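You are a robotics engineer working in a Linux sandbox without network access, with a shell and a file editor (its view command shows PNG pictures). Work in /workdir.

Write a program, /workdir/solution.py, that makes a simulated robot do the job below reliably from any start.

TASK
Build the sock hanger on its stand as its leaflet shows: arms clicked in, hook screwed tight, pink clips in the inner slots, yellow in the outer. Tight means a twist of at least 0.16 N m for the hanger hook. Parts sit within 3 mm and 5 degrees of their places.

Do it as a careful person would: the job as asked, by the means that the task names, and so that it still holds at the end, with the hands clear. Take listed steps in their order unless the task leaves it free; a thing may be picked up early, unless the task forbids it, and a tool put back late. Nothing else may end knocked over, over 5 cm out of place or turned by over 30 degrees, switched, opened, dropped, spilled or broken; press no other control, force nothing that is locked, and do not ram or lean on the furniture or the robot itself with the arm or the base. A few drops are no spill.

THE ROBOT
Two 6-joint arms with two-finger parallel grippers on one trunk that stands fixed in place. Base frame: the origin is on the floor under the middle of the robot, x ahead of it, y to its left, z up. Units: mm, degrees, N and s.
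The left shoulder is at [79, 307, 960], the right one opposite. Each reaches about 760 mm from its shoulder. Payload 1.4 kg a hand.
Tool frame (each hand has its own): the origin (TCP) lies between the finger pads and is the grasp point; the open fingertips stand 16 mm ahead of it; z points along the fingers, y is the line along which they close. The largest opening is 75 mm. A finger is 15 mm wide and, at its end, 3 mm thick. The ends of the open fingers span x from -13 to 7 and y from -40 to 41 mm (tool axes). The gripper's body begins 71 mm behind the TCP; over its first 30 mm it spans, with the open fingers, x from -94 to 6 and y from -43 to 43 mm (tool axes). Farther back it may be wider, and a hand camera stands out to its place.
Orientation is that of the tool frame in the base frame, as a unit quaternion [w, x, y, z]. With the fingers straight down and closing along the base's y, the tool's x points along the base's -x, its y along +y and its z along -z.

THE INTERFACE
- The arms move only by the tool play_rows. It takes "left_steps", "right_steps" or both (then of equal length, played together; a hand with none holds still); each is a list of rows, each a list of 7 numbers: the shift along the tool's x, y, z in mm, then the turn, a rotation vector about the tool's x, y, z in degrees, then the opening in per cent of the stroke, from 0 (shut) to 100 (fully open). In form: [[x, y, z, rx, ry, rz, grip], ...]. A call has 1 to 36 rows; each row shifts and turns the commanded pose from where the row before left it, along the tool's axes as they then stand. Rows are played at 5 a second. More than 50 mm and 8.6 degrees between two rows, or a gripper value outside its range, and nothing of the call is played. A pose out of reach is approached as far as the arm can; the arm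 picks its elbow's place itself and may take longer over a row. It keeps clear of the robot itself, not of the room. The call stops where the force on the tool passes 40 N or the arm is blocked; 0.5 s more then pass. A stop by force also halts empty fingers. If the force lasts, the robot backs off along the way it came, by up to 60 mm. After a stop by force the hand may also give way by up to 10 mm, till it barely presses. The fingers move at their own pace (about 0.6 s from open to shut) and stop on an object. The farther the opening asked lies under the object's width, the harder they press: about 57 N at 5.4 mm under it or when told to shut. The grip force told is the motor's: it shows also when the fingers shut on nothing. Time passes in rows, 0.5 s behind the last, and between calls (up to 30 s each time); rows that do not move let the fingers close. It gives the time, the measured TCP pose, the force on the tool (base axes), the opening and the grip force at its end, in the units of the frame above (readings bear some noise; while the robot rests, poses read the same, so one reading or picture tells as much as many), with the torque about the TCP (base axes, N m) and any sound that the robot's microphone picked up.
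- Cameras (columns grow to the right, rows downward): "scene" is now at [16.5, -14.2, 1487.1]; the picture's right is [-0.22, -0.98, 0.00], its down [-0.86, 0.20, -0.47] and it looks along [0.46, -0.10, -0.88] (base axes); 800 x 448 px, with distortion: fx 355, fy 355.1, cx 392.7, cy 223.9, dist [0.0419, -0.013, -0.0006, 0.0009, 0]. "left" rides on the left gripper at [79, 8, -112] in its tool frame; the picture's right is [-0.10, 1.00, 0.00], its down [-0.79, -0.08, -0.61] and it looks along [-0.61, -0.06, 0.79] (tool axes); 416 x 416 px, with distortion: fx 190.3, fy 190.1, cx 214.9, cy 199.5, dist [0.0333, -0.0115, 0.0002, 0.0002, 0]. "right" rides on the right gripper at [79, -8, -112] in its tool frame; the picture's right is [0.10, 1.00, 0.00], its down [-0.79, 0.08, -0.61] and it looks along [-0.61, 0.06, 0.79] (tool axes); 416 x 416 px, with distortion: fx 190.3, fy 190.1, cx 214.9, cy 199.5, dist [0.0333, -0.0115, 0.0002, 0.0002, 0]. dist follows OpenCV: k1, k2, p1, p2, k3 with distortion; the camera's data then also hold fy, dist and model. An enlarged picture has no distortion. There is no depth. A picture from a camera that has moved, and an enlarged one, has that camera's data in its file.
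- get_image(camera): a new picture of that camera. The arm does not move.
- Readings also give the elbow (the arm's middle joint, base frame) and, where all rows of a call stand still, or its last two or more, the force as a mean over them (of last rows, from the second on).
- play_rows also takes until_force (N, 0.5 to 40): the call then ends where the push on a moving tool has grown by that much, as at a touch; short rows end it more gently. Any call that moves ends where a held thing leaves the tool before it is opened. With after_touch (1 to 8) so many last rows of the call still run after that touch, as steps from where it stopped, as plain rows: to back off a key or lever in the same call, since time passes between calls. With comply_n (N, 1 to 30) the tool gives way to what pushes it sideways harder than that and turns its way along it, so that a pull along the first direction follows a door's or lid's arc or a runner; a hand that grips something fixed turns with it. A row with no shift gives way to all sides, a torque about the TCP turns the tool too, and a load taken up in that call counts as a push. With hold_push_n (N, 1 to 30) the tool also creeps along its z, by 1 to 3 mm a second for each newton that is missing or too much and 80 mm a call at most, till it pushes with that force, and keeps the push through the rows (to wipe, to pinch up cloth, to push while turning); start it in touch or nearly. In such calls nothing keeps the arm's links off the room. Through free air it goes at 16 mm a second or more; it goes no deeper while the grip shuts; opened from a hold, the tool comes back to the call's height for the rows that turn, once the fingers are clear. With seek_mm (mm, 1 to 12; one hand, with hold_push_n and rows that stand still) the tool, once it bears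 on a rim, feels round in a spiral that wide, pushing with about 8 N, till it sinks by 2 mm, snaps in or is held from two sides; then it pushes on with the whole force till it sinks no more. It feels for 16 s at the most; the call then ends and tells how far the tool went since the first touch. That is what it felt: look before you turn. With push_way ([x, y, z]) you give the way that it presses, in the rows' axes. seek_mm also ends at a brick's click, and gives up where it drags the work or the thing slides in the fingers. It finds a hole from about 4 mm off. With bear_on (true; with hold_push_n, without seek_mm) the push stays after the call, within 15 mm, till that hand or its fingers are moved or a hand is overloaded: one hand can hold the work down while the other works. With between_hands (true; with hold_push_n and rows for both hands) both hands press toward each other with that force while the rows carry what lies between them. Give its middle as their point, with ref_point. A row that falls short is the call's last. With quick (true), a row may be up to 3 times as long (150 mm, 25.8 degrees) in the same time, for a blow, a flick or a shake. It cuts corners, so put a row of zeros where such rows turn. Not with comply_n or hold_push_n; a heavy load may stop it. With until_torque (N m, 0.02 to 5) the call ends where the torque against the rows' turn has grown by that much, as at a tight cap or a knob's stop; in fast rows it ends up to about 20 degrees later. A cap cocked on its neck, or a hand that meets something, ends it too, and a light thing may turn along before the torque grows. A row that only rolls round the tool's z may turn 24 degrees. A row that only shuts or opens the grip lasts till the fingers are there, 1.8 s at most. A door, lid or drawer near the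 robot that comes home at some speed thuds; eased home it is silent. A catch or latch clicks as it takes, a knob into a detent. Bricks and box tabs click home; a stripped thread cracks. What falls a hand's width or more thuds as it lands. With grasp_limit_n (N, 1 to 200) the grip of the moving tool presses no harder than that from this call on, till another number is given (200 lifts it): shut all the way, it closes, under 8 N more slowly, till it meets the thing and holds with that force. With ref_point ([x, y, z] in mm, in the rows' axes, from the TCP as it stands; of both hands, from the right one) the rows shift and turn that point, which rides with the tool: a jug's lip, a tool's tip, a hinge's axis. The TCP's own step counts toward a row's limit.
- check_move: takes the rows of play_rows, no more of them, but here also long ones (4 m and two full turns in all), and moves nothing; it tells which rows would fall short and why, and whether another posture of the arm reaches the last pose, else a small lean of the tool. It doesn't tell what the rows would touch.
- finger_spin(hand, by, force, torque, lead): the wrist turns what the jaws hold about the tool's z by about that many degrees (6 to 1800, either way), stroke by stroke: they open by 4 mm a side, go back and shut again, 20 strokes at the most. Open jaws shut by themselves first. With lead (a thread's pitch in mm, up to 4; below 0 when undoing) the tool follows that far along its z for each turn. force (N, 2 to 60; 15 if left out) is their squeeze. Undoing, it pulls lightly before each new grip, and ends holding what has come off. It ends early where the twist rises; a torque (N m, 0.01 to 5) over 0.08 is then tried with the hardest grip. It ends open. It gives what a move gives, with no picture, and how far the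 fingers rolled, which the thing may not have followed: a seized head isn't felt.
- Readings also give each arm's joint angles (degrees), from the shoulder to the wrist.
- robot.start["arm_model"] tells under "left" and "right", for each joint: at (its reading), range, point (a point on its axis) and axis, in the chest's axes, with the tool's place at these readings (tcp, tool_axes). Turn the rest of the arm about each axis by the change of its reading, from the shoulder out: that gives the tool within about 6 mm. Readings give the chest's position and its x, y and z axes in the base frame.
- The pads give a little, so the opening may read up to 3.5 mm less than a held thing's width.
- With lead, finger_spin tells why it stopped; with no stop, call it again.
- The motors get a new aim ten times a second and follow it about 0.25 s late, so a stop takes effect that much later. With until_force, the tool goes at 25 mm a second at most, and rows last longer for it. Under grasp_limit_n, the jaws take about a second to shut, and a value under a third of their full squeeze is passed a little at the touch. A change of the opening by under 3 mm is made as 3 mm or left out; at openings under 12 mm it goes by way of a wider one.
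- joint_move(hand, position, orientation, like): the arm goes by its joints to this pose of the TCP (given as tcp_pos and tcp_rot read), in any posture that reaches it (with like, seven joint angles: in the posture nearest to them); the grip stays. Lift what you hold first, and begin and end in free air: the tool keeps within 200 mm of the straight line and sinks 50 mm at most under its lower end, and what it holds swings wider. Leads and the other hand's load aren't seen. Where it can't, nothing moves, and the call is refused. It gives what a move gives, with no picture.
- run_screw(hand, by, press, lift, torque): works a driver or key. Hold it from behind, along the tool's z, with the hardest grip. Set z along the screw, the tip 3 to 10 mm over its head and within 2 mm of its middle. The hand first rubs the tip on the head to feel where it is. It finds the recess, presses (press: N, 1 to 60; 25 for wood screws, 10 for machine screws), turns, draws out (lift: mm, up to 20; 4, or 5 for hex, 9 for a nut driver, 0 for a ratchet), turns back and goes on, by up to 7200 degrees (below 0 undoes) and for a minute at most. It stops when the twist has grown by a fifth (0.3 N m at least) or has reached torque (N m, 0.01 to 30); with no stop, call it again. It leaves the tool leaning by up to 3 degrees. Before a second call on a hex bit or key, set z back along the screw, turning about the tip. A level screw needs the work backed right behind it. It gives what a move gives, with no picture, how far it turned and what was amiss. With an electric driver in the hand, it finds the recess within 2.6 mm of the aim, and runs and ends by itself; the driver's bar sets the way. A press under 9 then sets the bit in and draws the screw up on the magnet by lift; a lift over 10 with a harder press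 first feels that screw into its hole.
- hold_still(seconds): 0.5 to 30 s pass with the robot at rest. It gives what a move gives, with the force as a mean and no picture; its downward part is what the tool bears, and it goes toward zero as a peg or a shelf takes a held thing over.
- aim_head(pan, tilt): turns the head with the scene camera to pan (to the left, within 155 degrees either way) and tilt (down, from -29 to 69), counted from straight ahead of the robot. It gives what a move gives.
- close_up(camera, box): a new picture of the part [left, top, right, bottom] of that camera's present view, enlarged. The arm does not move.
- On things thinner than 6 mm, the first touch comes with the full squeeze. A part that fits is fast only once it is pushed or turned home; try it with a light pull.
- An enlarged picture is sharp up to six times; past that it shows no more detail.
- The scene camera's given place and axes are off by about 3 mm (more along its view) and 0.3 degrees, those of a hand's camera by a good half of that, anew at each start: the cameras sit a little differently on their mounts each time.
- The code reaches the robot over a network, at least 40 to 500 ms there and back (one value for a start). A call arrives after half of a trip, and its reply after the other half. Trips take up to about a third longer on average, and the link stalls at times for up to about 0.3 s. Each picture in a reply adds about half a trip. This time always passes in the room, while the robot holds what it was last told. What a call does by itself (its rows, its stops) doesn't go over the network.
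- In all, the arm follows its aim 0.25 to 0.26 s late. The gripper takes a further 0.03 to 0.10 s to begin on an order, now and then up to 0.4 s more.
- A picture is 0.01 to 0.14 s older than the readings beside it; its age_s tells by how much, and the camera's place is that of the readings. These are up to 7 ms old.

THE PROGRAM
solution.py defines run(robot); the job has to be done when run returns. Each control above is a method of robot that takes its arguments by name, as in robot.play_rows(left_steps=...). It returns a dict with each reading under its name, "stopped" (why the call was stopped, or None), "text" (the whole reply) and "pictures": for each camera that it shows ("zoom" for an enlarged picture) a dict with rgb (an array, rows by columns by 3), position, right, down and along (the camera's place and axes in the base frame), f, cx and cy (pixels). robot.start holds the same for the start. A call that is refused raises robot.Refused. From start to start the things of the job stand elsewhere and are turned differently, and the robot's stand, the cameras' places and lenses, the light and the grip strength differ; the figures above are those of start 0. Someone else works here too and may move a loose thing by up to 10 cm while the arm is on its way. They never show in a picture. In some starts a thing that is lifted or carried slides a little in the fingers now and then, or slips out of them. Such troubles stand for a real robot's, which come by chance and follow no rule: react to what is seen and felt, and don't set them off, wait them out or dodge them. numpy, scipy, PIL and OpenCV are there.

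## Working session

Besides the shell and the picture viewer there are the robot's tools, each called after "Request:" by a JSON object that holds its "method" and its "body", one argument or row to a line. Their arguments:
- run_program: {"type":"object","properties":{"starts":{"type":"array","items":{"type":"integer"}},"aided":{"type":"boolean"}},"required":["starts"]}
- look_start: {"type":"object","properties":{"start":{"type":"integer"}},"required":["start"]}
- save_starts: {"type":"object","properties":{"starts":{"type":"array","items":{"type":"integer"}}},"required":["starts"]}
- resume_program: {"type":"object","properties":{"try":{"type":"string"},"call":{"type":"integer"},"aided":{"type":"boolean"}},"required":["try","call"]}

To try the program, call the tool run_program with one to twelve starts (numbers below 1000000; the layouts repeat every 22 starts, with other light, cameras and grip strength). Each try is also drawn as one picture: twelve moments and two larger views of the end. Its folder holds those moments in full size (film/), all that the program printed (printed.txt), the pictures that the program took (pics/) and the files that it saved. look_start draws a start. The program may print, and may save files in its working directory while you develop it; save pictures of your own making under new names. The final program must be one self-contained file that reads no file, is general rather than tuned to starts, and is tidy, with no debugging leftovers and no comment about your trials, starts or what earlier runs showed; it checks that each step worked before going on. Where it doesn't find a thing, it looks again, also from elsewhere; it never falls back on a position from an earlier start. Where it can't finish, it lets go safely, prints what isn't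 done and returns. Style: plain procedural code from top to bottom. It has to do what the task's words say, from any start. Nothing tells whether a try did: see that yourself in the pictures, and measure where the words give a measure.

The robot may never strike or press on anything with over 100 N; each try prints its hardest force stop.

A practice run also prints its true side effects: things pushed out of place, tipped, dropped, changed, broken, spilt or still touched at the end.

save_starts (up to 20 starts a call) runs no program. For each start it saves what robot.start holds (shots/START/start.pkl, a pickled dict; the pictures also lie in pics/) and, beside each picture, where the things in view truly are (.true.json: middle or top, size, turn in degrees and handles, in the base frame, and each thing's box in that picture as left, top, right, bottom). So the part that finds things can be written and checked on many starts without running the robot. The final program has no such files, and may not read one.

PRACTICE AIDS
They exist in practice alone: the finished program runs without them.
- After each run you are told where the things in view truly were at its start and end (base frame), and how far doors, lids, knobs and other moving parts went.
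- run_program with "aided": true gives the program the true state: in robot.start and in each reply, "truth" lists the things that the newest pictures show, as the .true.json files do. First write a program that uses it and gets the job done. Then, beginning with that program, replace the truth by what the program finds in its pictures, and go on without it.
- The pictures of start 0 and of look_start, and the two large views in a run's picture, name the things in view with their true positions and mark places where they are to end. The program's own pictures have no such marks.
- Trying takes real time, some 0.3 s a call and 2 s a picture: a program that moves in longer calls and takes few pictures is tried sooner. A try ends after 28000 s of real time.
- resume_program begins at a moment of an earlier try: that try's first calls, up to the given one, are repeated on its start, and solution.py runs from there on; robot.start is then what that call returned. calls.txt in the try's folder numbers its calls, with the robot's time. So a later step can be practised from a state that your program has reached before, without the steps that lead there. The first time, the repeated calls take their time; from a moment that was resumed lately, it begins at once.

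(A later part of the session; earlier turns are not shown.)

```bash
cd /workdir; cat src/55_world* src/60_survey*
```

```text
# ---------------------------------------------------------------- what stands where
# A thing or a stop is a dict: kind, frame and site ("table", "hole", "pocket", "stud" or "slot").
# On the hanger it also has a name, and local: its frame in the hub's frame.

SLOT_RADIUS = dict(pink=76, yellow=125)
CELL, CORNER, MARGINS = 2.0, np.array([-100.0, -760.0]), (2, 6, 12, 20)


def among(thing, things):
    return any(thing is other for other in things)


def hanger():
    return now["hub"] @ spin(now["twist"])


def on_hanger(kind, k, yaw=0):
    """The k-th place for a kind of part, with the part turned there by yaw."""
    site, place = dict(arm=("pocket", (0, 0, 0)), hook=("stud", (0, 0, 17.3))).get(kind) or ("slot", (SLOT_RADIUS[kind], 0, 9))
    local = spin(60 * k) @ spin(yaw, place)
    return dict(kind=kind, site=site, name=(kind, k), local=local, frame=hanger() @ local)


def frame_of(thing):
    return hanger() @ thing["local"] if "local" in thing else thing["frame"]


def points_of(thing):
    return apply(frame_of(thing), KIT[thing["kind"]]["bulk"])


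def hanger_points():
    hung = list(now["built"].values()) + [thing for thing in now["things"] if "local" in thing]
    return np.vstack([apply(hanger(), HUB_POINTS)] + [points_of(thing) for thing in hung])


def reliefs(*without, more=()):
    """Maps of how high things stand, with every thing widened by each of the margins."""
    things = [dict(kind="block", frame=now["block"]), *now["things"], *now["built"].values(), *more]
    points = np.vstack([now["clutter"], apply(hanger(), HUB_POINTS)]
                       + [points_of(thing) for thing in things if not among(thing, without)])
    points = points[np.argsort(points[:, 2])]
    relief = np.full((560, 760), TABLE, np.float32)
    relief[cells(points)] = points[:, 2].clip(TABLE)
    relief[:105, 200:560] = 1400
    return np.array([cv2.dilate(relief, disc(int(margin / CELL))) for margin in MARGINS])


def cells(points):
    index = ((points[..., :2] - CORNER) / CELL).astype(int)
    return index[..., 0].clip(0, 559), index[..., 1].clip(0, 759)


@functools.lru_cache(None)
def hand_points(width):
    """Points on the hand's skin, those of the fingertips first, and how many these are."""
    parts = hand_parts(width)
    tips = np.vstack([skin(corners[:8], 4.5) for corners in parts[:2]])
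    others = np.vstack([skin(corners, gap) for corners, gap in zip(parts, (11, 11, 14, 28, 11, 14))])
    return np.vstack([tips, others[others[:, 2] < -11]]).astype(np.float32), len(tips)


def room(hand, tools, width, maps, load=()):
    """For each pose: 0 if the hand or its load touches something, up to 3 if all is well clear."""
    points, tips = hand_points(round(width))
    points = np.vstack([points, np.reshape(load, (-1, 3))]).astype(np.float32)
    points = points @ tools[:, :3, :3].transpose(0, 2, 1).astype(np.float32) + tools[:, None, :3, 3].astype(np.float32)
    q = np.radians(joints_for(hand, tools))
    swing, pitch = -SIDE[hand] * q[:, 0], q[:, 1:4].sum(1) - np.pi
    ahead = np.c_[np.cos(swing) * np.cos(pitch), np.sin(swing) * np.cos(pitch), -np.sin(pitch)]
    wrist = (tools @ inv(FLANGE))[:, :3, 3]
    points = np.concatenate([points, np.stack([wrist + ahead * d - 35 * UP for d in (40, 70, 100)], 1)], 1)
    where_, height = cells(points), points[..., 2]
    gaps = [height - relief[where_] for relief in maps]
    above_table = height[:, tips:].min(1) - TABLE
    return np.sum([(gaps[k][:, :tips].min(1) > -2.5) & (gaps[k + 1][:, tips:].min(1) > MARGINS[k + 1] - 3)
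                   & (above_table > 5) for k in range(3)], axis=0)


def effort(hand, tools, width, maps, lift=20, side=None):
    """How awkward each pose is, with the way there from above and from the side; infinite where it cannot be had.

    Poses near one that has failed count as awkward."""
    ways = [tools] if side is None else [tools, pose(side) @ tools]
    spare = np.min([reserve(hand, way) for way in ways + [raised(ways[-1], lift)]], axis=0)
    rows, cost = np.flatnonzero(spare > 3), np.full(len(tools), np.inf)
    if len(rows):
        space = np.min([room(hand, way[rows], width, maps) for way in ways], axis=0)
        cost[rows] = (np.maximum(0, 25 - spare[rows]) / 11) ** 2 + np.array([np.inf, 4, 1, 0])[space]
    for tool in (tool for other, tool in now["shunned"] if other == hand):
        cost += 6 * (np.linalg.norm(tools[:, :3, 3] - tool[:3, 3], axis=1) < 15) * ((tools[:, :3, :3] * tool[:3, :3]).sum((1, 2)) > 2.9)
    return cost


def easiest(tools, width, maps, extra=0):
    """The hand and the index of the least awkward of some poses."""
    cost = np.array([effort(hand, tools, width, maps) + extra for hand in HANDS])
    if cost.min() == np.inf:
        raise Trouble("no hand has room there")
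    return HANDS[cost.min(1).argmin()], cost.min(0).argmin()


def from_hub(points):
    return np.linalg.norm(points[..., :2] - now["hub"][:2, 3], axis=-1)


def on_ground(points):
    """Which points are surely over the table: near the hub or among the places where the kit has lain."""
    return (points[:, :2] @ now["ground"].equations[:, :2].T + now["ground"].equations[:, 2]).max(1) < 5


def built_shape():
    """The hub with the roots of its arms, in the hub's frame."""
    root = ARM[0][ARM[0][:, 0] < 62], ARM[1]
    return joined(HUB, *[placed(root, spin(60 * k)) for kind, k in now["built"] if kind == "arm"])


def around(frame, *without):
    """The solids of what may hide a frame: hub, hook, block and the parts near it."""
    near = [thing for thing in now["things"] + list(now["built"].values()) if not among(thing, without)
            and (thing["site"] == "stud" or np.linalg.norm(points_of(thing)[::9] - frame[:3, 3], axis=1).min() < 45)]
    shapes = [placed(KIT[thing["kind"]]["shape"], frame_of(thing)) for thing in near]
    return joined(placed(BLOCK, now["block"]), placed(HUB, hanger()), *shapes)[1]


# ---------------------------------------------------------------- finding the things on the table

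def panorama():
    """One sharp picture of the table, put together from nine enlarged ones."""
    lens = now["lens"]["scene"]
    whole = dict(f=4 * lens["f"], cx=1120.0, cy=460.0, rgb=np.zeros((1240, 2240, 3), np.uint8))
    for u, v in itertools.product((-192, 0, 192), (-64, 40, 144)):
        u, v = int(u + lens["cx"]), int(v + lens["cy"])
        tile = now["robot"].close_up(camera="scene", box=[u - 100, v - 56, u + 100, v + 56])["pictures"]["zoom"]
        spots = np.indices((20, 10)).T.reshape(-1, 2) * 40 + 20
        same = pixels(now["overview"], rays(tile, spots)).astype(int)
        gain = np.median((now["overview"]["rgb"][same[:, 1], same[:, 0]] + 1.0) / (tile["rgb"][spots[:, 1], spots[:, 0]] + 1.0), 0)
        k = whole["f"] / tile["f"]
        fit_in = np.array([[k, 0, whole["cx"] - k * tile["cx"]], [0, k, whole["cy"] - k * tile["cy"]]])
        cv2.warpAffine((tile["rgb"] * gain).clip(0, 255).astype(np.uint8), fit_in, (2240, 1240), whole["rgb"],
                       borderMode=cv2.BORDER_TRANSPARENT)
    return whole


def ramp(value, low, high):
    return np.clip((value - low) / (high - low), 0, 1)


def tints(rgb):
    """For each colour of the kit, how plainly each pixel has it."""
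    hue, rich, bright = cv2.split(cv2.cvtColor(rgb.astype(np.float32) / now["white"], cv2.COLOR_RGB2HSV))
    plain = ramp(rich * bright, 0.07, 0.14) * ramp(rich, 0.25, 0.4)
    return dict(arm=plain * ramp(abs(hue - 186), 30, 18), pink=plain * ramp(abs(hue - 332), 28, 18),
                yellow=plain * ramp(abs(hue - 50), 13, 9), wood=plain * ramp(abs(hue - 25), 20, 14),
                hook=ramp(bright, 0.45, 0.65) * ramp(rich, 0.3, 0.2))


def shrunk(picture, times):
    return dict(f=picture["f"] / times, cx=(picture["cx"] + 0.5) / times - 0.5, cy=(picture["cy"] + 0.5) / times - 0.5,
                rgb=cv2.resize(picture["rgb"], None, fx=1 / times, fy=1 / times, interpolation=cv2.INTER_AREA))


def cropped(picture, points, margin):
    spots = pixels(picture, apply(inv(now["scene"]), points))
    (u0, v0), (u1, v1) = np.maximum(spots.min(0) - margin, 0).astype(int), (spots.max(0) + margin).astype(int)
    return dict(f=picture["f"], cx=picture["cx"] - u0, cy=picture["cy"] - v0, rgb=picture["rgb"][v0:v1, u0:u1])


def stamp(picture, points, grow=0):
    """Marks where points of the base frame show in a scene picture."""
    mark = np.zeros(picture["rgb"].shape[:2], np.float32)
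    u, v = np.round(pixels(picture, apply(inv(now["scene"]), points))).astype(int).T
    mark[v.clip(0, mark.shape[0] - 1), u.clip(0, mark.shape[1] - 1)] = 1
    return cv2.dilate(mark, np.ones((2 * grow + 1,) * 2))


def best_matches(small, tint, spot, bulk, rests, reach, step):
    """Lays a thing's outline, at each rest and turn, over the colour near a spot; the best come first."""
    matches, to_camera = [], inv(now["scene"])
    n = reach + int(np.ptp(bulk, axis=0).max() / 2) + 8
    u0, v0 = np.array(spot, int)
    patch = np.pad(tint, n)[v0:v0 + 2 * n + 1, u0:u0 + 2 * n + 1]
    for k, rest in enumerate(rests):
        points = apply(rest, bulk)
        level = TABLE + points[:, 2].mean()
        here = on_level(small, now["scene"], [spot], level)[0]
        for yaw in range(0, 360, step):
            ground = spin(yaw, (*here[:2], TABLE))
            spots = np.round(pixels(small, apply(to_camera @ ground, points))).astype(int)
            corner = spots.min(0) - 4
            inside = np.zeros(np.ptp(spots, axis=0)[::-1] + 9, np.float32)
            inside[spots[:, 1] - corner[1], spots[:, 0] - corner[0]] = 1
            around = cv2.dilate(inside, np.ones((7, 7))) - inside
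            merit = cv2.matchTemplate(patch, inside / inside.sum() - around / around.sum(), cv2.TM_CCORR)
            middle = np.array([u0, v0]) - n - corner
            v, u = np.indices(merit.shape)
            merit[np.hypot(u + middle[0], v + middle[1]) > reach] = -1
            v, u = np.unravel_index(merit.argmax(), merit.shape)
            there = on_level(small, now["scene"], [spot + middle + (u, v)], level)[0]
            matches.append((merit.max(), k, pose(there - here) @ ground))
    return sorted(matches, key=lambda match: -match[0])


def disc(radius):
    return cv2.getStructuringElement(cv2.MORPH_ELLIPSE, (2 * radius + 1,) * 2)


def standing_out(tint, blur):
    return cv2.GaussianBlur(tint, (0, 0), blur) - 1.3 * cv2.GaussianBlur(tint, (0, 0), 3 * blur)


def best_fit(picture, kind, matches, step):
    """Tries the good matches, one for each rest and rough turn, on the sharp picture's edges."""
    tried, best = [], (0, 0.0, None)
    for merit, k, ground in matches:
        yaw = bearing(ground[:3, 0])
        if merit > max(0.3, matches[0][0] - 0.15) and all(k != j or abs(wrap(yaw - other)) > 2.5 * step for j, other in tried):
            tried.append((k, yaw))
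            shape = placed(KIT[kind]["shape"], KIT[kind]["rests"][k])
            fit = search(cropped(picture, apply(ground, shape[0][:, :3]), 30), shape,
                         [inv(now["scene"]) @ ground @ spin(step * d) for d in (0, -0.4, 0.4)], 4, give=(5, 5, 0.01, 0.7, 0.7, 5))
            best = max(best, (fit["share"] + 0.3 * merit, fit["share"], now["scene"] @ fit["view"] @ KIT[kind]["rests"][k]),
                       key=lambda entry: entry[0])
            if len(tried) > 9 or best[1] < 0.35 and len(tried) > 3:
                break
    return best[1:]


def find_lying(picture, small, tint, area, kind, wanted):
    """The frames of up to so many things of a kind that lie in an area, wherever its colour stands out."""
    bulk, rests = KIT[kind]["bulk"], KIT[kind]["rests"]
    blur, reach, step = dict(arm=(4, 32, 8), hook=(5, 14, 15), block=(16, 70, 4)).get(kind, (3, 22, 10))
    seeds, found, misses = standing_out(tint, blur) * area, [], 0
    while len(found) < wanted and misses < 15 and seeds.max() > 0.12:
        seed = np.array(np.unravel_index(seeds.argmax(), seeds.shape)[::-1])
        _, k, ground = best_matches(small, tint, seed, bulk, rests[:2], reach, step)[0]
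        spot = pixels(small, apply(inv(now["scene"]) @ ground @ rests[k], KIT[kind]["middle"]))[0]
        spot = np.round(spot).clip(0, np.array(tint.shape[::-1]) - 1)
        share, frame = best_fit(picture, kind, best_matches(small, tint, spot, bulk, rests, 9, step), step)
        if share > 0.6:
            found.append(frame)
            tint = tint * (1 - stamp(small, apply(frame, bulk), 2))
            seeds = np.minimum(seeds, standing_out(tint, blur))
        else:
            misses += 1
            cv2.circle(seeds, tuple(map(int, seed)), reach // 2 + 6, 0, -1)
    return found


def find_standing(small, tint, block, unseen):
    """Which clips stand in which holes of the block: the choice that best explains the colours."""
    bulk = KIT["pink"]["bulk"]
    frames = sorted((block @ hole for hole in HOLES), key=lambda f: -size(f[:3, 3] - now["scene"][:3, 3]))
    marks = np.array([stamp(small, apply(f, bulk[bulk[:, 2] > -50])) > 0 for f in frames])
    area = marks.any(0) & (unseen == 0)
    seen, marks = np.c_[tint["pink"][area], tint["yellow"][area]], marks[:, area]
    looks, kinds = {None: (0, 0), "pink": (1, 0), "yellow": (0, 1)}, [None] * len(frames)

    def misfit(choice):
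        drawn = np.zeros_like(seen)
        for mark, kind in zip(marks, choice):
            drawn[mark & bool(kind)] = looks[kind]
        return ((drawn - seen) ** 2).sum()

    for i in list(range(len(frames)))[::-1] * 3:
        kinds[i] = min(looks, key=lambda kind: misfit(kinds[:i] + [kind] + kinds[i + 1:]))
    return [dict(kind=kind, frame=frame, site="hole") for kind, frame in zip(kinds, frames) if kind]


def find_leaflet(small, white, places):
    """Where the leaflet shows, and points on its face: it is the large white patch nearest to the hub."""
    large = cv2.morphologyEx(cv2.morphologyEx((white > 0.5).astype(np.uint8), cv2.MORPH_CLOSE, disc(5)), cv2.MORPH_OPEN, disc(14))
    away = np.linalg.norm(places - now["hub"][:3, 3], axis=2)
    labels = cv2.connectedComponents(large * (away < 450))[1]
    if not labels.any():
        raise Trouble("the leaflet was not found")
    patch = labels == labels.flat[np.where(labels > 0, away, np.inf).argmin()]
    hull = cv2.convexHull(cv2.findNonZero(patch.astype(np.uint8)))[:, 0]
    corners = places[hull[:, 1], hull[:, 0]]
    runs = np.roll(corners, -1, 0) - corners
    i = np.argmax([np.cross(run, UP) @ unit(corner + run / 2 - now["hub"][:3, 3]) for corner, run in zip(corners, runs)])
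    foot = spin(bearing(-runs[i]), corners[i] + runs[i] / 2)
    views = [inv(now["scene"]) @ foot @ spin(turn) @ pose((x, 0, 0)) for x in range(-105, 106, 15) for turn in (-4, -2, 0, 2, 4)]
    fit = search(small, LEAFLET, views, 8, give=(10, 10, 0.01, 0.01, 0.01, 3))
    print("leaflet", round(fit["share"], 2), fit["count"], between(foot, now["scene"] @ fit["view"]))
    face = np.stack(np.meshgrid(np.arange(-216, 217, 4), np.arange(0, 305, 4), [0]), -1).reshape(-1, 3)
    return cv2.fillConvexPoly(large * 0, hull, 1), apply(now["scene"] @ fit["view"] @ LEAFLET_FACE, face)


def check_hanger(picture):
    """Notes the hanger's twist, and forgets the parts that are no longer seen on it."""
    def fit(shape, frames, cover, give):
        return search(cropped(picture, apply(frames[0], shape[0][:, :3]), 60), shape, [inv(now["scene"]) @ f for f in frames], 2,
                      [part @ now["scene"] for part in cover], give)

    whole = joined(HUB, *[placed(ARM, thing["local"]) for thing in now["built"].values() if thing["kind"] == "arm"])
    hub = fit(whole, [now["hub"] @ spin(turn) for turn in np.arange(-9, 8, 1.5)], (), (1, 1, 0.1, 0.5, 0.5, 2))
    if hub["share"] < 0.45:
        raise Trouble("the hanger is not seen on its stand")
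    now["twist"] = between(now["hub"], now["scene"] @ hub["view"])[5]
    for thing in [thing for thing in now["things"] if "local" in thing] + list(now["built"].values()):
        frames = [frame_of(thing) @ spin(turn) for turn in (range(0, 360, 15) if thing["kind"] == "hook" else (0,))]
        seen = fit(KIT[thing["kind"]]["shape"], frames, around(frames[0], thing), (1.5, 1.5, 1, 1, 1, 3))
        print("   check", thing["name"], round(seen["share"], 2), seen["count"], between(frames[0], now["scene"] @ seen["view"]))
        if seen["share"] < 0.4:
            now["built"].pop(thing["name"], None)
            now["things"] = [other for other in now["things"] if other is not thing]
        elif thing["kind"] == "hook":
            thing["local"] = thing["local"] @ spin(bearing((inv(frames[0]) @ now["scene"] @ seen["view"])[:3, 0]))


def survey():
    """Looks over the table anew: what is in its place, where the other parts are and what else is in the way."""
    for hand in HANDS:
        park(hand)
    picture = panorama()
    if now["built"]:
        check_hanger(picture)
    small = shrunk(picture, 3)
    tint = tints(small["rgb"])
    height, width = tint["arm"].shape
    places = on_level(small, now["scene"], np.indices((width, height)).T.reshape(-1, 2), TABLE).reshape(height, width, 3)
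    hanger = stamp(small, hanger_points(), 2)
    leaflet, wall = find_leaflet(small, tint["hook"] * (1 - hanger), places)
    area = (np.linalg.norm(places - now["hub"][:3, 3], axis=2) < 560) * (places[..., 0] > 130)
    blocks = find_lying(picture, small, (tint["wood"] + tint["pink"] + tint["yellow"]) * (1 - hanger), area, "block", 1)
    if not blocks:
        raise Trouble("the block of clips was not found")
    now["block"], things = blocks[0], find_standing(small, tint, blocks[0], hanger)
    things += [thing for thing in now["things"] if "local" in thing]
    known = np.maximum(hanger, stamp(small, np.vstack([hanger_points()] + [points_of(thing) for thing in things]), 2))
    for kind, count in COUNTS.items():
        missing = count - sum(thing["kind"] == kind for thing in things + list(now["built"].values()))
        frames = find_lying(picture, small, tint[kind] * (1 - known), area * (1 - leaflet), kind, missing)
        things += [dict(kind=kind, frame=frame, site="table") for frame in frames]
    known = np.maximum(known, stamp(small, apply(now["block"], KIT["block"]["bulk"]), 3))
    v, u = np.nonzero(cv2.morphologyEx(tint["wood"] * (1 - known) * (1 - leaflet) * area, cv2.MORPH_OPEN, disc(1)) > 0.5)
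    now["things"], now["clutter"] = things, np.vstack([wall, on_level(small, now["scene"], np.c_[u, v], TABLE + 15)])
    lain = [points_of(thing)[:, :2] for thing in things + [dict(kind="block", frame=now["block"])]]
    now["ground"] = ConvexHull(np.vstack(lain + [now["ground"].points[now["ground"].vertices]]))
```

```bash
cd /workdir; cat src/70_plan* src/75_carry*
```

```text
# ---------------------------------------------------------------- choosing hand, grip and way

HOP = 7.0
ROLLS = (0, 3, -3, 5, -5, 7, -7, 9, -9)


def slot_way(stop):
    """The direction in which a slot is open."""
    return (hanger() @ spin(60 * stop["name"][1]))[:3, :3] @ (0, -1, 0)


def way_out(stop, maps):
    """The shift that takes a part out of its slot or from under the hanger; None where it can be lifted straight."""
    points = points_of(stop)
    if stop["site"] == "slot":
        return slot_way(stop) * 28 + 5 * UP
    if stop["site"] == "table" and (maps[2][cells(points[from_hub(points) < 155])] > HUB_TOP).any():
        nearest = (points[from_hub(points).argmin()] - now["hub"][:3, 3]) * (1, 1, 0)
        return unit(nearest) * 158 - nearest + UP * min(25, HUB_TOP - 6 - points[:, 2].max())


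def efforts(stop, maps, picking):
    """For each hand and grip, how awkward it is to hold a part at a stop."""
    kit, frame = KIT[stop["kind"]], frame_of(stop)
    tools = frame @ kit["grips"]
    usable = kit["fine"] & (abs(tools[..., 2, 1]) < 0.2) & (tools[..., 2, 2] < (-0.62 if stop["site"] == "stud" else -0.49))
    if stop["site"] == "pocket":
        usable &= (TILTS >= -10) & (TILTS <= 55)
    lift, side = dict(slot=75, hole=90).get(stop["site"], 20), way_out(stop, maps)
    width = kit["wide"] if picking or stop["site"] != "pocket" else 20
    cost = np.full((2, *usable.shape), np.inf)
    for i, hand in enumerate(HANDS):
        cost[i][usable] = effort(hand, tools[usable], width, maps, lift, side)
        for turn in (-20, -40, -60) if stop["site"] == "stud" else ():
            cost[i][usable] = np.maximum(cost[i][usable], effort(hand, frame @ spin(turn) @ kit["grips"][usable], width, maps))
    return cost + stop.get("strain", 0) + 4 * (side is not None and stop["site"] == "table")


def tipped(cost):
    """Efforts for setting the hook down on a slant, from which it drops upright."""
    padded = np.pad(cost, ((0, 0), (0, 0), (6, 6)), constant_values=np.inf)
    return np.array([padded[..., 6 + k:6 + k + cost.shape[2]] + (k / 3) ** 2 for k in range(-6, 7)])


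def slanting(stop):
    return stop["kind"] == "hook" and stop["site"] == "table" and lean(stop["frame"]) < 10


def free_spots(maps):
    """Some spots of the bare table, clear of the hanger."""
    grid = np.stack(np.meshgrid(np.arange(240, 700, 20), np.arange(-400, 420, 20), [TABLE]), -1).reshape(-1, 3)
    grid = grid[(from_hub(grid) > 175) & np.all([on_ground(grid + (*step, 0)) for step in circle(25, 8)], axis=0)]
    free = cv2.distanceTransform((maps[0] <= TABLE).astype(np.uint8), cv2.DIST_L2, 3)[cells(grid)] * CELL
    free, spots = np.minimum(free, 90) - grid[:, 0] / 25, []
    while len(spots) < 12 and free.max() > 8:
        spots.append(grid[free.argmax()])
        free[np.linalg.norm(grid - spots[-1], axis=1) < 55] = 0
    return spots


def bare(points, maps):
    return on_ground(points).all() and maps[2][cells(points)].max() <= TABLE


def way_stops(kind, things, maps):
    """Stops where one of the things can be set down, to be taken anew with another grip or hand."""
    stops = []
    if kind in SLOT_RADIUS:
        taken = list(now["built"]) + [thing.get("name") for thing in now["things"]]
        stops += [on_hanger(kind, k, yaw) for k in range(6) if (kind, k) not in taken for yaw in range(0, 360, 20)]
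    if any(thing["site"] == "table" for thing in things):
        rests = KIT[kind]["rests"][1:2] if kind == "arm" else KIT[kind]["rests"]
        frames = [spin(yaw, spot) @ rest for spot in free_spots(maps) for rest in rests for yaw in range(0, 360, 20)]
        stops += [dict(kind=kind, site="table", frame=frame) for frame in frames if bare(apply(frame, KIT[kind]["points"]), maps)]
    return stops


def askew(stop, roll):
    """A pocket entered with the arm rolled a little, which its play allows and which gains reach."""
    local = stop["local"] @ pose((0, 0, -9), (roll, 0, 0)) @ pose((0, 0, 9))
    return dict(stop, local=local, frame=hanger() @ local, strain=abs(roll) * 0.7)


def open_goals(kind):
    """The free places for a kind of part; each is a list of stops that are all equally right.

    As in the leaflet, three arms go into every other pocket first."""
    free = [k for k in range(COUNTS[kind]) if (kind, k) not in now["built"]]
    if kind == "arm" and 3 < len(free) < 6:
        free = [k for k in free if ("arm", (k + 2) % 6) in now["built"] or ("arm", (k + 4) % 6) in now["built"]]
    if kind == "arm":
        return [[askew(on_hanger(kind, k), roll) for roll in ROLLS] for k in free]
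    return [[on_hanger(kind, k, yaw) for yaw in range(0, 360, 20 if kind == "hook" else 180)] for k in free]


def routes(things, urgent=(), aside=()):
    """For each free place, the first move on the easiest way there; the most awkward place comes first.

    A way has up to two stops between. With aside (arms still to come), it begins with one that these leave free.
    A move is the place's name, the thing, the hand, the grip, the stop and the slant at which to let go there."""
    kind, habit = things[0]["kind"], ((abs(TILTS) - 25) / 45) ** 2 + 0.5 * (TILTS < 0)
    picks = np.array([efforts(thing, reliefs(thing), True) + habit for thing in things])
    haste = np.reshape([20 * among(thing, urgent) for thing in things], (-1, 1, 1, 1))
    maps, moves, stops = reliefs(*things[:len(things) == 1]), [], None
    for goal in open_goals(kind):
        ends = np.array([efforts(stop, maps, False) for stop in goal])
        options, onward, name = goal, ends, goal[0]["name"]
        if aside or (picks + ends.min(0) - haste).min() > HOP - haste.max():
            if stops is None:
                later = reliefs(*things[:len(things) == 1], more=aside)
                stops = way_stops(kind, things, later)
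                takes = np.array([efforts(stop, later, True) for stop in stops]).reshape(-1, *ends.shape[1:])
                leaves = np.array([tipped(c).min(0) if slanting(stop) else c for stop, c in zip(stops, takes)]).reshape(takes.shape)
            for _ in range(2):
                worth = HOP + (takes + habit + onward.min(0)).min((1, 2, 3))
                options = goal + [dict(stop, bound=name) for stop in stops]
                onward = np.concatenate([ends, leaves + worth[:, None, None, None]])
            onward[:len(goal)] += np.inf if aside else 0
        total = picks + onward.min(0)
        i, *grip = np.unravel_index((total - haste).argmin(), total.shape)
        stop = options[onward[(slice(None), *grip)].argmin()]
        slant = 5 * (tipped(efforts(stop, later, True))[(slice(None), *grip)].argmin() - 6) if slanting(stop) else 0
        urge = total.min() * (-1 if aside else 1) + 1000 * (things[i].get("bound") == name)
        if total.min() < np.inf:
            moves.append((urge, name, things[i], HANDS[grip[0]], KIT[kind]["grips"][grip[1], grip[2]], stop, slant))
        now["log"] = now.get("log", []) + [round(float(total.min()), 1)]
    return [move_[1:] for move_ in sorted(moves, key=lambda move_: -move_[0])]


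def hindered(things, arms):
    """The things that get harder to take once these arms stand."""
    return [thing for thing in things if arms and
            efforts(thing, reliefs(thing, more=arms), True).min() > efforts(thing, reliefs(thing), True).min() + 2.5]


def choose(kind):
    """The next move of a kind of part. What an arm of the hanger would shut in is used or put aside before."""
    things = [thing for thing in now["things"] if thing["kind"] == kind]
    if not things:
        raise Trouble("no further %s part was found" % kind)
    coming = [on_hanger("arm", k) for k in range(6) if ("arm", k) not in now["built"]]
    urgent = hindered([thing for thing in now["things"] if thing["site"] == "table" and "bound" not in thing], coming)
    moves = routes([thing for thing in things if thing["site"] == "slot"][:1] or things, urgent)
    if not moves:
        raise Trouble("no way was found to bring a %s part to its place" % kind)
    for name, thing, *rest in moves:
        if not hindered([other for other in urgent if other is not thing], [on_hanger(*name)]):
            return thing, *rest
    for thing in hindered([other for other in urgent if other is not moves[0][1]], [on_hanger(*moves[0][0])]):
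        for move_ in routes([thing], aside=coming):
            return move_[1:]
    return moves[0][1:]


# ---------------------------------------------------------------- taking and carrying
# now["holding"] tells the hand, the kind of part and, as "held", its frame in the tool's frame.

def load_of(hand):
    holding = now["holding"]
    return apply(holding["held"], KIT[holding["kind"]]["points"]) if holding and holding["hand"] == hand else ()


def travel(hand, target):
    """Up, across at the lowest height that is well clear, and down to the target."""
    start, maps, errors = where(hand), reliefs(), now["errors"][hand]
    base, width, load = footing(hand, errors), max(opening(hand), now["width"][hand]), load_of(hand)

    def hoisted(tool, height):
        q = joints_for(hand, inv(base) @ raised(tool, max(0, height - tool[2, 3])), 509)
        return q.clip(JOINT_LOW + 2 + errors[:6], JOINT_HIGH - 2 + errors[:6])

    def crowding(path):
        return np.array([1000, 20, 4, 0])[room(hand, path, width, maps, load)].sum()

    up, down, paths, climb = [start], [target], [], 0
    for height in np.arange(min(start[2, 3], target[2, 3]), 1070, 20):
        ends = np.array([hoisted(start, height), hoisted(target, height)])
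        across = np.array([base @ links(hand, q)[-1] for q in np.linspace(*ends, int(np.ptp(ends, axis=0).max() / 2.5) + 2)])
        if height > start[2, 3]:
            up, climb = up + [across[0]], climb + crowding(across[:1])
        if height > target[2, 3]:
            down, climb = [across[-1]] + down, climb + crowding(across[-1:])
        cost = crowding(raised(across, -12)) / 2
        paths.append((climb + cost + height / 20, up[::-2][::-1], across[::-2][::-1], down[::-2][::-1]))
        if cost == 0:
            break
    for leg in min(paths, key=lambda path: path[0])[1:]:
        if size(between(where(hand), leg[-1])) > 2 and not move(hand, *leg):
            raise Trouble("the %s hand met something on its way" % hand)


def parked(hand):
    return size(where(hand)[:3, 3] - rest_pose(hand)[:3, 3]) < 40


def park(hand):
    if not parked(hand):
        travel(hand, rest_pose(hand))


def approach(hand, target, width):
    """Takes the other hand out of the way and this one, opened so wide, to the target."""
    park(HANDS[hand == "left"])
    now["width"][hand] = width
    travel(hand, target)


def focus_of(kind):
    return column(oblong(15, 90, -12, 9), -10, 9) if kind == "arm" else None


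def colour_of(fit):
    """Whether a fitted clip is pink or yellow."""
    rgb = fit["picture"]["rgb"]
    points = apply(fit["view"], KIT["pink"]["points"])
    u, v = np.round(pixels(fit["picture"], points[~hidden(points, np.zeros(3), fit["cover"], 1.0)])).astype(int).T
    shades = (rgb[v.clip(0, len(rgb) - 1), u.clip(0, len(rgb) - 1)] + 1.0) / now["white"]
    red, green, blue = np.median(shades[np.argsort(shades.min(1) / shades[:, 0])[:len(shades) // 2 + 1]], axis=0)
    return "yellow" if green - blue > 0.15 * red else "pink"


def find(hand, thing, frame, reach):
    """Where the hand's camera sees a thing that should be within reach (mm) of a frame."""
    kind, upright = thing["kind"], thing["site"] in ("hole", "slot")
    pivot = apply(frame, KIT[kind]["spot"])
    turns = (0,) if reach < 5 or upright else (0, -4, 4) if kind == "arm" else (0, -10, 10)
    fit = sight(hand, KIT[kind]["shape"], [swung(frame, pivot, turn) for turn in turns], reach,
                (4, 4, 1, 1, 1, 0.2) if upright else (4, 4, 3, 2, 2, 4), around(frame, thing), focus_of(kind))
    if fit["share"] < 0.55 or kind in SLOT_RADIUS and colour_of(fit) != kind:
        raise Trouble("the %s part is not where it was seen" % kind)
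    return fit["frame"]


def grips_part(hand, kind):
    return -4 < opening(hand) - KIT[kind]["thick"] < 1.5


def in_hand():
    """Sees anew how the held part sits in the fingers; if it seems to have slid, it is sought more widely."""
    hand, kind, held = (now["holding"][key] for key in ("hand", "kind", "held"))
    if not grips_part(hand, kind):
        raise Trouble("the %s part has slipped" % kind)
    pad, fits = where(hand) @ pose((0, 0, 12)), []
    give = np.array([1, 1, 1, 1, 1, 0.1 if kind in SLOT_RADIUS else 1.5])
    for turns, reach in (((0,), 3), (range(-27, 28, 3), 7)):
        guesses = [pad @ pose(turn=(0, turn, 0)) @ pose((0, 0, -12)) @ held for turn in turns]
        fits.append(sight(hand, KIT[kind]["shape"], guesses, reach, give * (1 + reach / 4), around(where(hand) @ held), focus_of(kind)))
        if fits[0]["share"] > 0.7:
            break
    fit = fits[-1] if fits[-1]["share"] > fits[0]["share"] + 0.08 else fits[0]
    if fit["share"] < 0.45:
        raise Trouble("the %s part is not seen in the fingers" % kind)
    now["holding"]["held"] = inv(where(hand)) @ fit["frame"]


def held_solids():
    holding = now["holding"]
    return placed(KIT[holding["kind"]]["shape"], where(holding["hand"]) @ holding["held"])[1]


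def over_table(tool, width, level):
    """The pose, lifted if need be so that the fingertips stay clear of the table's level."""
    return raised(tool, max(0, level + 1.5 - apply(tool, hand_points(width)[0])[:, 2].min()))


def pick(thing, hand, grip):
    """Takes a thing, guided by the hand's camera, and lifts it clear."""
    kind, frame = thing["kind"], frame_of(thing)
    approach(hand, raised(frame @ grip, 35), KIT[kind]["wide"])
    frame = find(hand, thing, frame, 12)
    for height in (12, 0):
        level = apply(frame, KIT[kind]["bulk"])[:, 2].min() if thing["site"] == "table" else TABLE
        tool = over_table(frame @ grip, KIT[kind]["wide"], level)
        if not move(hand, raised(tool, height), pace=10):
            raise Trouble("the fingers met something beside the %s part" % kind)
        frame = find(hand, thing, frame, 3) if height else frame
    settle(hand, tool, 0.8, 3)
    set_width(hand, 0)
    shift = way_out(thing, reliefs(thing))
    steps = [raised(tool, 20), raised(tool, 40)] if shift is None else [raised(tool, shift[2]), pose(shift) @ tool]
    if not (grips_part(hand, kind) and all(move(hand, step, pace=8, rest=0) for step in steps)):
        raise Trouble("the fingers did not get the %s part" % kind)
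    now["things"] = [it for it in now["things"] if it is not thing]
    now["holding"] = dict(hand=hand, kind=kind, held=inv(tool) @ frame)
    in_hand()


def unload(hand):
    """Eases off until the tool no longer presses down."""
    for _ in range(6):
        if force(hand)[2] < 4:
            break
        play(hand, [np.r_[where(hand)[2, :3] * force(hand)[2] / 4, 0, 0, 0]] * 3)


def release(hand, width, height=35):
    """Opens the fingers and lifts the hand straight off."""
    set_width(hand, width)
    now["holding"] = None
    move(hand, raised(where(hand), height), pace=12)


def lay_down(hand):
    """Lays what the hand holds, as flat as it can, on a free spot of the table."""
    maps, load = reliefs(), load_of(hand)
    bulk = np.vstack([load, hand_points(30)[0]])
    tools = [tool_pose(spot, heading, tilt) for spot in free_spots(maps)[:5] for heading in range(-90, 91, 30) for tilt in range(-30, 61, 5)]
    tools = np.array([raised(tool, TABLE + 2 - apply(tool, bulk)[:, 2].min()) for tool in tools])
    cost = [apply(tool, load.mean(0))[2] + 100 * (not bare(apply(tool, load), maps)) for tool in tools]
    tool = tools[(cost + effort(hand, tools, 64, maps)).argmin()]
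    travel(hand, raised(tool, 30))
    move(hand, tool, pace=6)
    unload(hand)
    release(hand, KIT[now["holding"]["kind"]]["wide"])


def free_hands():
    """Sets down what is held and takes both hands out of the way."""
    for hand in HANDS:
        if not parked(hand):
            unload(hand)
            if now["holding"] and now["holding"]["hand"] == hand and opening(hand) > 2.5:
                lay_down(hand)
            else:
                release(hand, now["width"][hand] or opening(hand) + 20, 25)
            park(hand)
```

```bash
cd /workdir; cat src/80_build*
```

```text
# ---------------------------------------------------------------- putting parts in their places

def aim(frame):
    """The tool's pose that brings the held part to a frame."""
    tool = frame @ inv(now["holding"]["held"])
    if reserve(now["holding"]["hand"], tool) < -4:
        raise Trouble("the part sits so in the fingers that its place is out of reach")
    return tool


def downward(hand):
    return [float(v) for v in -where(hand)[2, :3]]


def see_hub(hand, cover=(), turns=(0,)):
    """Where the hand's camera sees the hub; its twist on the stand is noted."""
    for turns, reach, enough in ((turns, 5, 0.66), ((0, -4, 4, -8, 8, -13), 10, 0.55)):
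        fit = sight(hand, built_shape(), [hanger() @ spin(turn) for turn in turns], reach, (3, 3, 2, 0.7, 0.7, 4), cover, HUB[0][::9, :3])
        if fit["share"] > enough:
            now["twist"] = between(now["hub"], fit["frame"])[5]
            return fit["frame"]
    raise Trouble("the hand's camera does not make out the hub")


def onto_table(hand, stop, slant):
    """Sets the held part down on the table."""
    kind = stop["kind"]

    def tool():
        pivot = stop["frame"] @ inv(now["holding"]["held"]) @ pose((0, 0, 12))
        frame = pivot @ pose(turn=(0, -slant, 0)) @ inv(pivot) @ stop["frame"]
        return over_table(aim(raised(frame, TABLE - apply(frame, KIT[kind]["bulk"])[:, 2].min())), KIT[kind]["wide"], TABLE)

    travel(hand, raised(tool(), 30))
    in_hand()
    move(hand, raised(tool(), 8), pace=10)
    move(hand, raised(tool(), -0.5), pace=3)
    unload(hand)
    release(hand, KIT[kind]["wide"])
    now["things"].append(stop)
    stop["frame"] = find(hand, stop, stop["frame"], 15)


def press(hand, *pushes):
    """Presses down with one force after the other, and tells whether a click was heard."""
    for push in pushes:
        play(hand, [np.zeros(6)] * 8, hold_push_n=push, push_way=downward(hand))
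        if "snap" in now["reply"]["text"] or "click" in now["reply"]["text"]:
            return True
    return False


def press_with_fingertips(arm):
    """Presses on the root of an arm that stands loose in its pocket."""
    ways = [(heading, tilt) for heading in range(0, 360, 15) for tilt in range(10, 55, 10)]
    pokes = np.array([arm["local"] @ tool_pose((25, 0, 9), heading, tilt) @ pose((-5.5, 0, -16)) for heading, tilt in ways])
    hand, i = easiest(raised(hanger() @ pokes, 2), 0, reliefs(), [np.sin(np.radians(heading)) ** 2 + (tilt / 40) ** 2 for heading, tilt in ways])
    approach(hand, raised(hanger() @ pokes[i], 20), 0)
    tool = see_hub(hand) @ pokes[i]
    settle(hand, raised(tool, 9))
    heard = press(hand, 10, 26, 30)
    unload(hand)
    move(hand, raised(tool, 30), pace=12)
    return heard


def into_pocket(hand, stop):
    """Lines an arm's peg up with its pocket, lowers it in and presses it home.

    The camera judges the peg's distance least well, so further tries aim a little outward or inward."""
    travel(hand, raised(aim(stop["frame"]), 30))
    for outward in (0, 2, -1.5, 3.5, 0.5, -2.5, 2, 5):
        in_hand()
        for height in (14.5, 12):
            tool = aim(see_hub(hand, held_solids()) @ stop["local"] @ pose((outward, 0, 0)))
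            settle(hand, raised(tool, height), 0.5)
        move(hand, raised(tool, 7), raised(tool, 0), pace=2.5)
        show(hand, "down", tool)
        heard = press(hand, 10)
        peg = apply(inv(see_hub(hand, held_solids()) @ stop["local"]) @ where(hand) @ now["holding"]["held"], (24, 0, 0))
        print("peg", outward, peg)
        if heard or peg[2] < 5:
            break
        unload(hand)
        move(hand, raised(tool, 14), raised(tool, 28), pace=6)
    else:
        raise Trouble("an arm does not enter its pocket")
    heard = heard or press(hand, 26, 30)
    unload(hand)
    release(hand, 20)
    arm = now["built"][stop["name"]] = on_hanger(*stop["name"])
    if not (heard or press_with_fingertips(arm) or press_with_fingertips(arm)):
        raise Trouble("an arm does not click in")


def see_slot(hand, stop, cover):
    """Where the hand's camera sees the hanger, judged by the arm that holds a slot."""
    k, radius = stop["name"][1], SLOT_RADIUS[stop["kind"]]
    frame = hanger() @ spin(60 * k)
    cover = cover + around(frame @ pose((100, 0, 9)), now["built"]["arm", k], stop)
    for turns in ((0,), (0, -3, 3, -6, 6)):
        fit = sight(hand, ARM, [frame @ spin(turn) for turn in turns], 6, (3, 3, 2, 1, 1, 1.5), cover, column(oblong(45, 136, -12, 9), 0, 9))
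        if fit["share"] > 0.6:
            now["twist"] += np.degrees(apply(inv(frame) @ fit["frame"], (radius, 0, 9))[1] / radius) * 0.8
            return fit["frame"] @ spin(-60 * k)
    raise Trouble("the hand's camera does not make out an arm's slot")


def into_slot(hand, stop):
    """Slides a clip's stem into its slot from the side, lets its head down on the arm and checks its seat."""
    def tool(hub, out, up):
        return pose(slot_way(stop) * out + UP * up) @ aim(hub @ stop["local"])

    outside = tool(hanger(), 29, 7)
    travel(hand, outside)
    try:
        in_hand()
        for out in (21, 15):
            hub = see_slot(hand, stop, held_solids())
            settle(hand, tool(hub, out, 6), 0.6)
        if not all(move(hand, tool(hub, out, up), pace=3) for out, up in ((7, 6), (-2, 5), (-1.5, 0.5))):
            raise Trouble("a clip met something on its way into the slot")
    except Trouble:
        move(hand, outside, pace=5)
        raise
    release(hand, 26, 25)
    now["things"].append(stop)
    hub = see_slot(hand, stop, placed(CLIP, hub @ stop["local"])[1])
    fit = sight(hand, CLIP, [hub @ stop["local"]], 5, (3, 3, 0.3, 1.5, 1.5, 2), around(hub @ stop["local"], stop))
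    miss = between(hub @ stop["local"], fit["frame"])
    print("seat", miss, (hub @ stop["local"])[:3, :3] @ miss[:3] @ slot_way(stop), round(fit["share"], 2), now["twist"])
    if fit["share"] < 0.5:
        raise Trouble("a clip is not seen in its slot")
    if size(miss[:2]) > 2.5 or size(miss[3:]) > 6:
        stop["local"] = inv(hub) @ fit["frame"]
    elif "bound" not in stop:
        now["built"][stop["name"]] = now["things"].pop()


def heading_of(tool):
    return bearing(tool[:3, 1]) - 90


def onto_stud(hand, stop):
    """Sets the hook on the stud and starts its thread under a light push."""
    travel(hand, raised(aim(stop["frame"]), 22))
    in_hand()
    for height in (10, 6):
        hub = see_hub(hand, held_solids())
        tool = aim(hub @ stop["local"])
        settle(hand, raised(tool, height), 0.5)
    move(hand, raised(tool, -1), pace=2)
    swings = np.array([swung(tool, hub[:3, 3], angle) for angle in range(10, 130, 10)])
    wind(hand, 10 * np.append(np.isinf(effort(hand, swings, 64, reliefs())), True).argmax(), hold_push_n=4, push_way=downward(hand))
    unload(hand)
    yaw = bearing((inv(hanger()) @ where(hand) @ now["holding"]["held"])[:3, 0])
    now["built"][stop["name"]], now["tight"] = on_hanger("hook", 0, yaw), 0
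    release(hand, 66, 20)


def collar_grip(height, heading, tilt):
    return tool_pose(now["hub"][:3, 3] + UP * (height + 10), heading, tilt) @ pose((0, 0, -12))


def screwing_grip():
    """The hand, the tilt and the range of headings that give the longest strokes at the stud."""
    headings, maps, best = np.arange(-150, 151, 5), reliefs(now["built"]["hook", 0]), (0,)
    for hand, tilt in itertools.product(HANDS, range(30, 55, 5)):
        free = effort(hand, np.array([collar_grip(10, heading, tilt) for heading in headings]), 66, maps, 8) < 1.8
        for run in np.split(np.arange(len(free)), np.flatnonzero(np.diff(free)) + 1):
            if free[run[0]]:
                best = max(best, (min(5 * len(run), 150) - tilt / 2, hand, tilt, headings[run[0]], headings[run[-1]]))
    if best[0] < 60:
        raise Trouble("no hand has room to turn the hook")
    return best[1:]


def see_hook(hand, turned):
    """How the hook stands on the stud after it was turned so far: its bearing and its height over the hub."""
    hook = now["built"]["hook", 0]
    yaw, height = bearing(frame_of(hook)[:3, 0]) - turned, hook["local"][2, 3] - turned * 1.25 / 360
    hub = see_hub(hand, placed(HOOK, spin(yaw, now["hub"][:3, 3] + UP * height))[1], (0, -4, 4))
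    guess = hub @ spin(yaw - bearing(hub[:3, 0]), UP * height)
    fit = sight(hand, HOOK, [guess @ spin(turn) for turn in (0, -12, 12)], 2, (0.3, 0.3, 2, 0.3, 0.3, 8))
    if fit["share"] < 0.5:
        raise Trouble("the hook is not seen on the stud")
    yaw, height = bearing(fit["frame"][:3, 0]), height + np.clip(between(guess, fit["frame"])[2], -1.5, 1.5) * 0.6
    hook["local"] = spin(yaw - bearing(hanger()[:3, 0]), UP * height)
    return yaw, height


def screw_tight():
    """Turns the hook stroke by stroke. The hub gives on its stand like a spring, so its twist shows the torque."""
    hand, tilt, last, first = screwing_grip()
    print("screwing", hand, tilt, last, first)
    approach(hand, raised(collar_grip(now["built"]["hook", 0]["local"][2, 3], first, tilt), 25), 66)
    (yaw, height), heading, twists = see_hook(hand, 0), first, []
    for stroke in range(60):
        start = min(range(first, last, -5), key=lambda a: max(45, abs(wrap(yaw - a, 180))))
        if not move(hand, *[collar_grip(height, a, tilt) for a in np.linspace(heading, start, int(abs(start - heading) / 6) + 2)]):
            now["shunned"].append((hand, where(hand)))
            raise Trouble("the hand met something at the hook")
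        set_width(hand, 0)
        if not grips_part(hand, "hook"):
            raise Trouble("the fingers do not get the hook's collar")
        heading = heading_of(where(hand))
        for _ in range(40):
            if heading < last + 4 or now["tight"] > 1:
                break
            step = 150 if height > 11.4 else 30 if height > 10.6 else 12 if now["twist"] > -7.5 else 6
            wind(hand, min(heading - last, step), until_torque=0.3)
            turned = wrap(heading - heading_of(where(hand)))
            heading, (yaw, height) = heading - turned, see_hook(hand, turned)
            twists.append(now["twist"])
            now["tight"] += now["twist"] < max(-11, min(-9.5, np.median(twists) - 3.8)) and height < 10.8
            print("stroke", stroke, round(heading), round(yaw), round(height, 2), round(now["twist"], 1), now["reply"][hand + "_ft_torque"][2], now["reply"]["stopped"])
        if now["tight"] > 1:
            wind(hand, now["twist"] - 1)
            release(hand, 66, 25)
            now["twist"] = 0
            return see_hook(hand, 0)
        set_width(hand, 66, 3)
    raise Trouble("the hook does not get tight")


def straighten():
    """Nudges the hanger, by one of its arms, back to the middle of its play on the stand."""
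    now["nudges"] += 1
    straddles = np.array([spin(60 * k) @ pinch((100, 0, 8.3), 180, tilt) for k in range(6) for tilt in range(15, 45, 5)])
    hand, i = easiest(hanger() @ straddles, 32, reliefs())
    approach(hand, raised(hanger() @ straddles[i], 25), 32)
    for _ in range(4):
        hub = see_hub(hand, placed(HOOK, frame_of(now["built"]["hook", 0]))[1], (0, -2, 2))
        print("straighten", now["twist"])
        move(hand, hub @ straddles[i], pace=8)
        if abs(now["twist"]) < 0.8:
            break
        move(hand, hub @ spin(-now["twist"] - 5.7 * np.sign(now["twist"])) @ straddles[i], pace=4)
        now["twist"] = 0
    release(hand, 32, 30)


# ---------------------------------------------------------------- making room for the hanger

SWEEP = np.array([rot((0, 0, 60 * k + turn)) @ (radius, 0, 0) for k in range(6) for turn in range(-17, 10, 2) for radius in (100, 120, 137)])


def clearance(block):
    """How far the block keeps from where arms and hanging clips will be."""
    x, y, _ = apply(inv(block) @ now["hub"], SWEEP).T
    return np.maximum(x * np.sign(x.mean()) - 40, abs(y) - 130).min()


def pushed(block, spot, way):
    """Where the block slides when a fingertip pushes a spot of its side by a short way (base axes)."""
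    way = (way @ block[:3, :3])[:2]
    shift = (72 ** 2 * way + spot * (spot @ way)) / (72 ** 2 + spot @ spot)
    return block @ spin(np.degrees(spot[0] * shift[1] - spot[1] * shift[0]) / 72 ** 2, (*shift, 0))


def plan_push(home):
    """The push that clears the hanger and leaves the block nearest to its home: hand, first pose and way."""
    block, maps, pushes = now["block"], reliefs(), []
    rim = np.array([(x, y, 0) for x in (-48, 48) for y in range(-138, 139, 6)] + [(x, y, 0) for x in range(-48, 49, 6) for y in (-138, 138)])
    sides = [((40 * s, y), (-s, 0, 0)) for s in (1, -1) for y in range(-110, 111, 10)]
    for spot, way in sides + [((x, 130 * s), (0, -s, 0)) for s in (1, -1) for x in (-20, 0, 20)]:
        way, moved = block[:3, :3] @ way, block
        for distance in range(5, 100, 5):
            moved = pushed(moved, np.array(spot), 5 * way)
            points, off = apply(moved, rim), between(home, moved)
            fresh = (abs(apply(inv(block), points)[:, :2]) - (46, 136)).max(1) > 0
            if abs(off[5]) > 25 or maps[0][cells(points[fresh])].max(initial=0) > TABLE:
                break
            if clearance(moved) > clearance(block) + 2:
                pushes.append((max(0, 6 - clearance(moved)) * 2 + size(off[:2]) / 2 + abs(off[5]) / 3, spot, way, distance, moved))
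    tips = np.array([tool_pose((0, 0, 0), heading, tilt) @ pose((0, 0, -13)) for heading in range(-150, 151, 15) for tilt in range(0, 55, 10)])
    best = (np.inf,)
    for cost, spot, way, distance, moved in sorted(pushes, key=lambda push: push[0]):
        if cost < best[0]:
            firsts = pose(apply(block, (*spot, 15)) - 17 * way) @ tips
            for hand in HANDS:
                ends = pose(way * distance) @ firsts
                total = cost + 2 * effort(hand, firsts, 0, maps, 60)
                total[(reserve(hand, pose(12 * way) @ ends) < 5) | (room(hand, block @ inv(moved) @ ends, 0, maps) < 2)] = np.inf
                best = min(best, (total.min(), hand, firsts[total.argmin()], way * (distance + 11)), key=lambda push: push[0])
    return best[1:]


def clear_block():
    """Pushes the block of clips aside, as little as will do, if it stands under the hanger."""
    home = now["block"]
    for _ in range(5):
        print("block", round(clearance(now["block"]), 1), between(home, now["block"])[[0, 1, 5]])
        push = plan_push(home) if clearance(now["block"]) < 1 else ()
        if not push:
            break
        hand, first, way = push
        approach(hand, raised(first, 25), 0)
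        if move(hand, first, pace=10):
            move(hand, pose(way) @ first, pace=5)
        move(hand, pose(-10 * unit(way)) @ where(hand), pose(-10 * unit(way) + 100 * UP) @ where(hand), pace=20)
        survey()


# ---------------------------------------------------------------- the job

def bring(kind):
    """Takes a part to its place or to a stop on the way there. A grip that fails is shunned from then on."""
    now["moves"] += 1
    if now["moves"] > 70:
        raise Trouble("the parts do not reach their places")
    thing, hand, grip, stop, slant = choose(kind)
    print(now["reply"]["clock"], thing["kind"], thing["site"], frame_of(thing)[:3, 3].round(), hand, "->", stop["site"], stop.get("name"), "via" * ("bound" in stop), round(stop.get("strain", 0) / 0.7) or "", round(heading_of(stop["frame"] @ grip)), round(180 - lean(stop["frame"] @ grip)), now.pop("log"))
    now["shunned"].append((hand, frame_of(thing) @ grip))
    pick(thing, hand, grip)
    now["shunned"][-1] = (hand, stop["frame"] @ grip)
    if stop["site"] == "table":
        onto_table(hand, stop, slant)
    else:
        dict(pocket=into_pocket, stud=onto_stud, slot=into_slot)[stop["site"]](hand, stop)
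    now["shunned"].pop()


def left_to_do():
    missing = {kind: sum((kind, k) not in now["built"] for k in range(count)) for kind, count in COUNTS.items()}
    return ["%d %s part(s) not in place" % (n, kind) for kind, n in missing.items() if n] + ["hook not tight"] * int(now["tight"] < 2)


def next_step():
    """Does the first of the leaflet's steps that is still open."""
    clear_block()
    for kind in COUNTS:
        if open_goals(kind) or kind == "hook" and now["tight"] < 2:
            while open_goals(kind):
                bring(kind)
            return screw_tight() if kind == "hook" else None
    straighten()


def run(robot):
    get_ready(robot)
    job()


def job():
    setbacks = []
    while len(setbacks) < 15 and setbacks.count(len(now["built"])) < 6:
        try:
            free_hands()
            survey()
            if not left_to_do() and (abs(now["twist"]) < 0.8 or now["nudges"] > 2):
                break
            next_step()
        except Trouble as trouble:
            print("SETBACK", trouble)
            setbacks.append(len(now["built"]))
    free_hands()
    print("LEFT", left_to_do())
```

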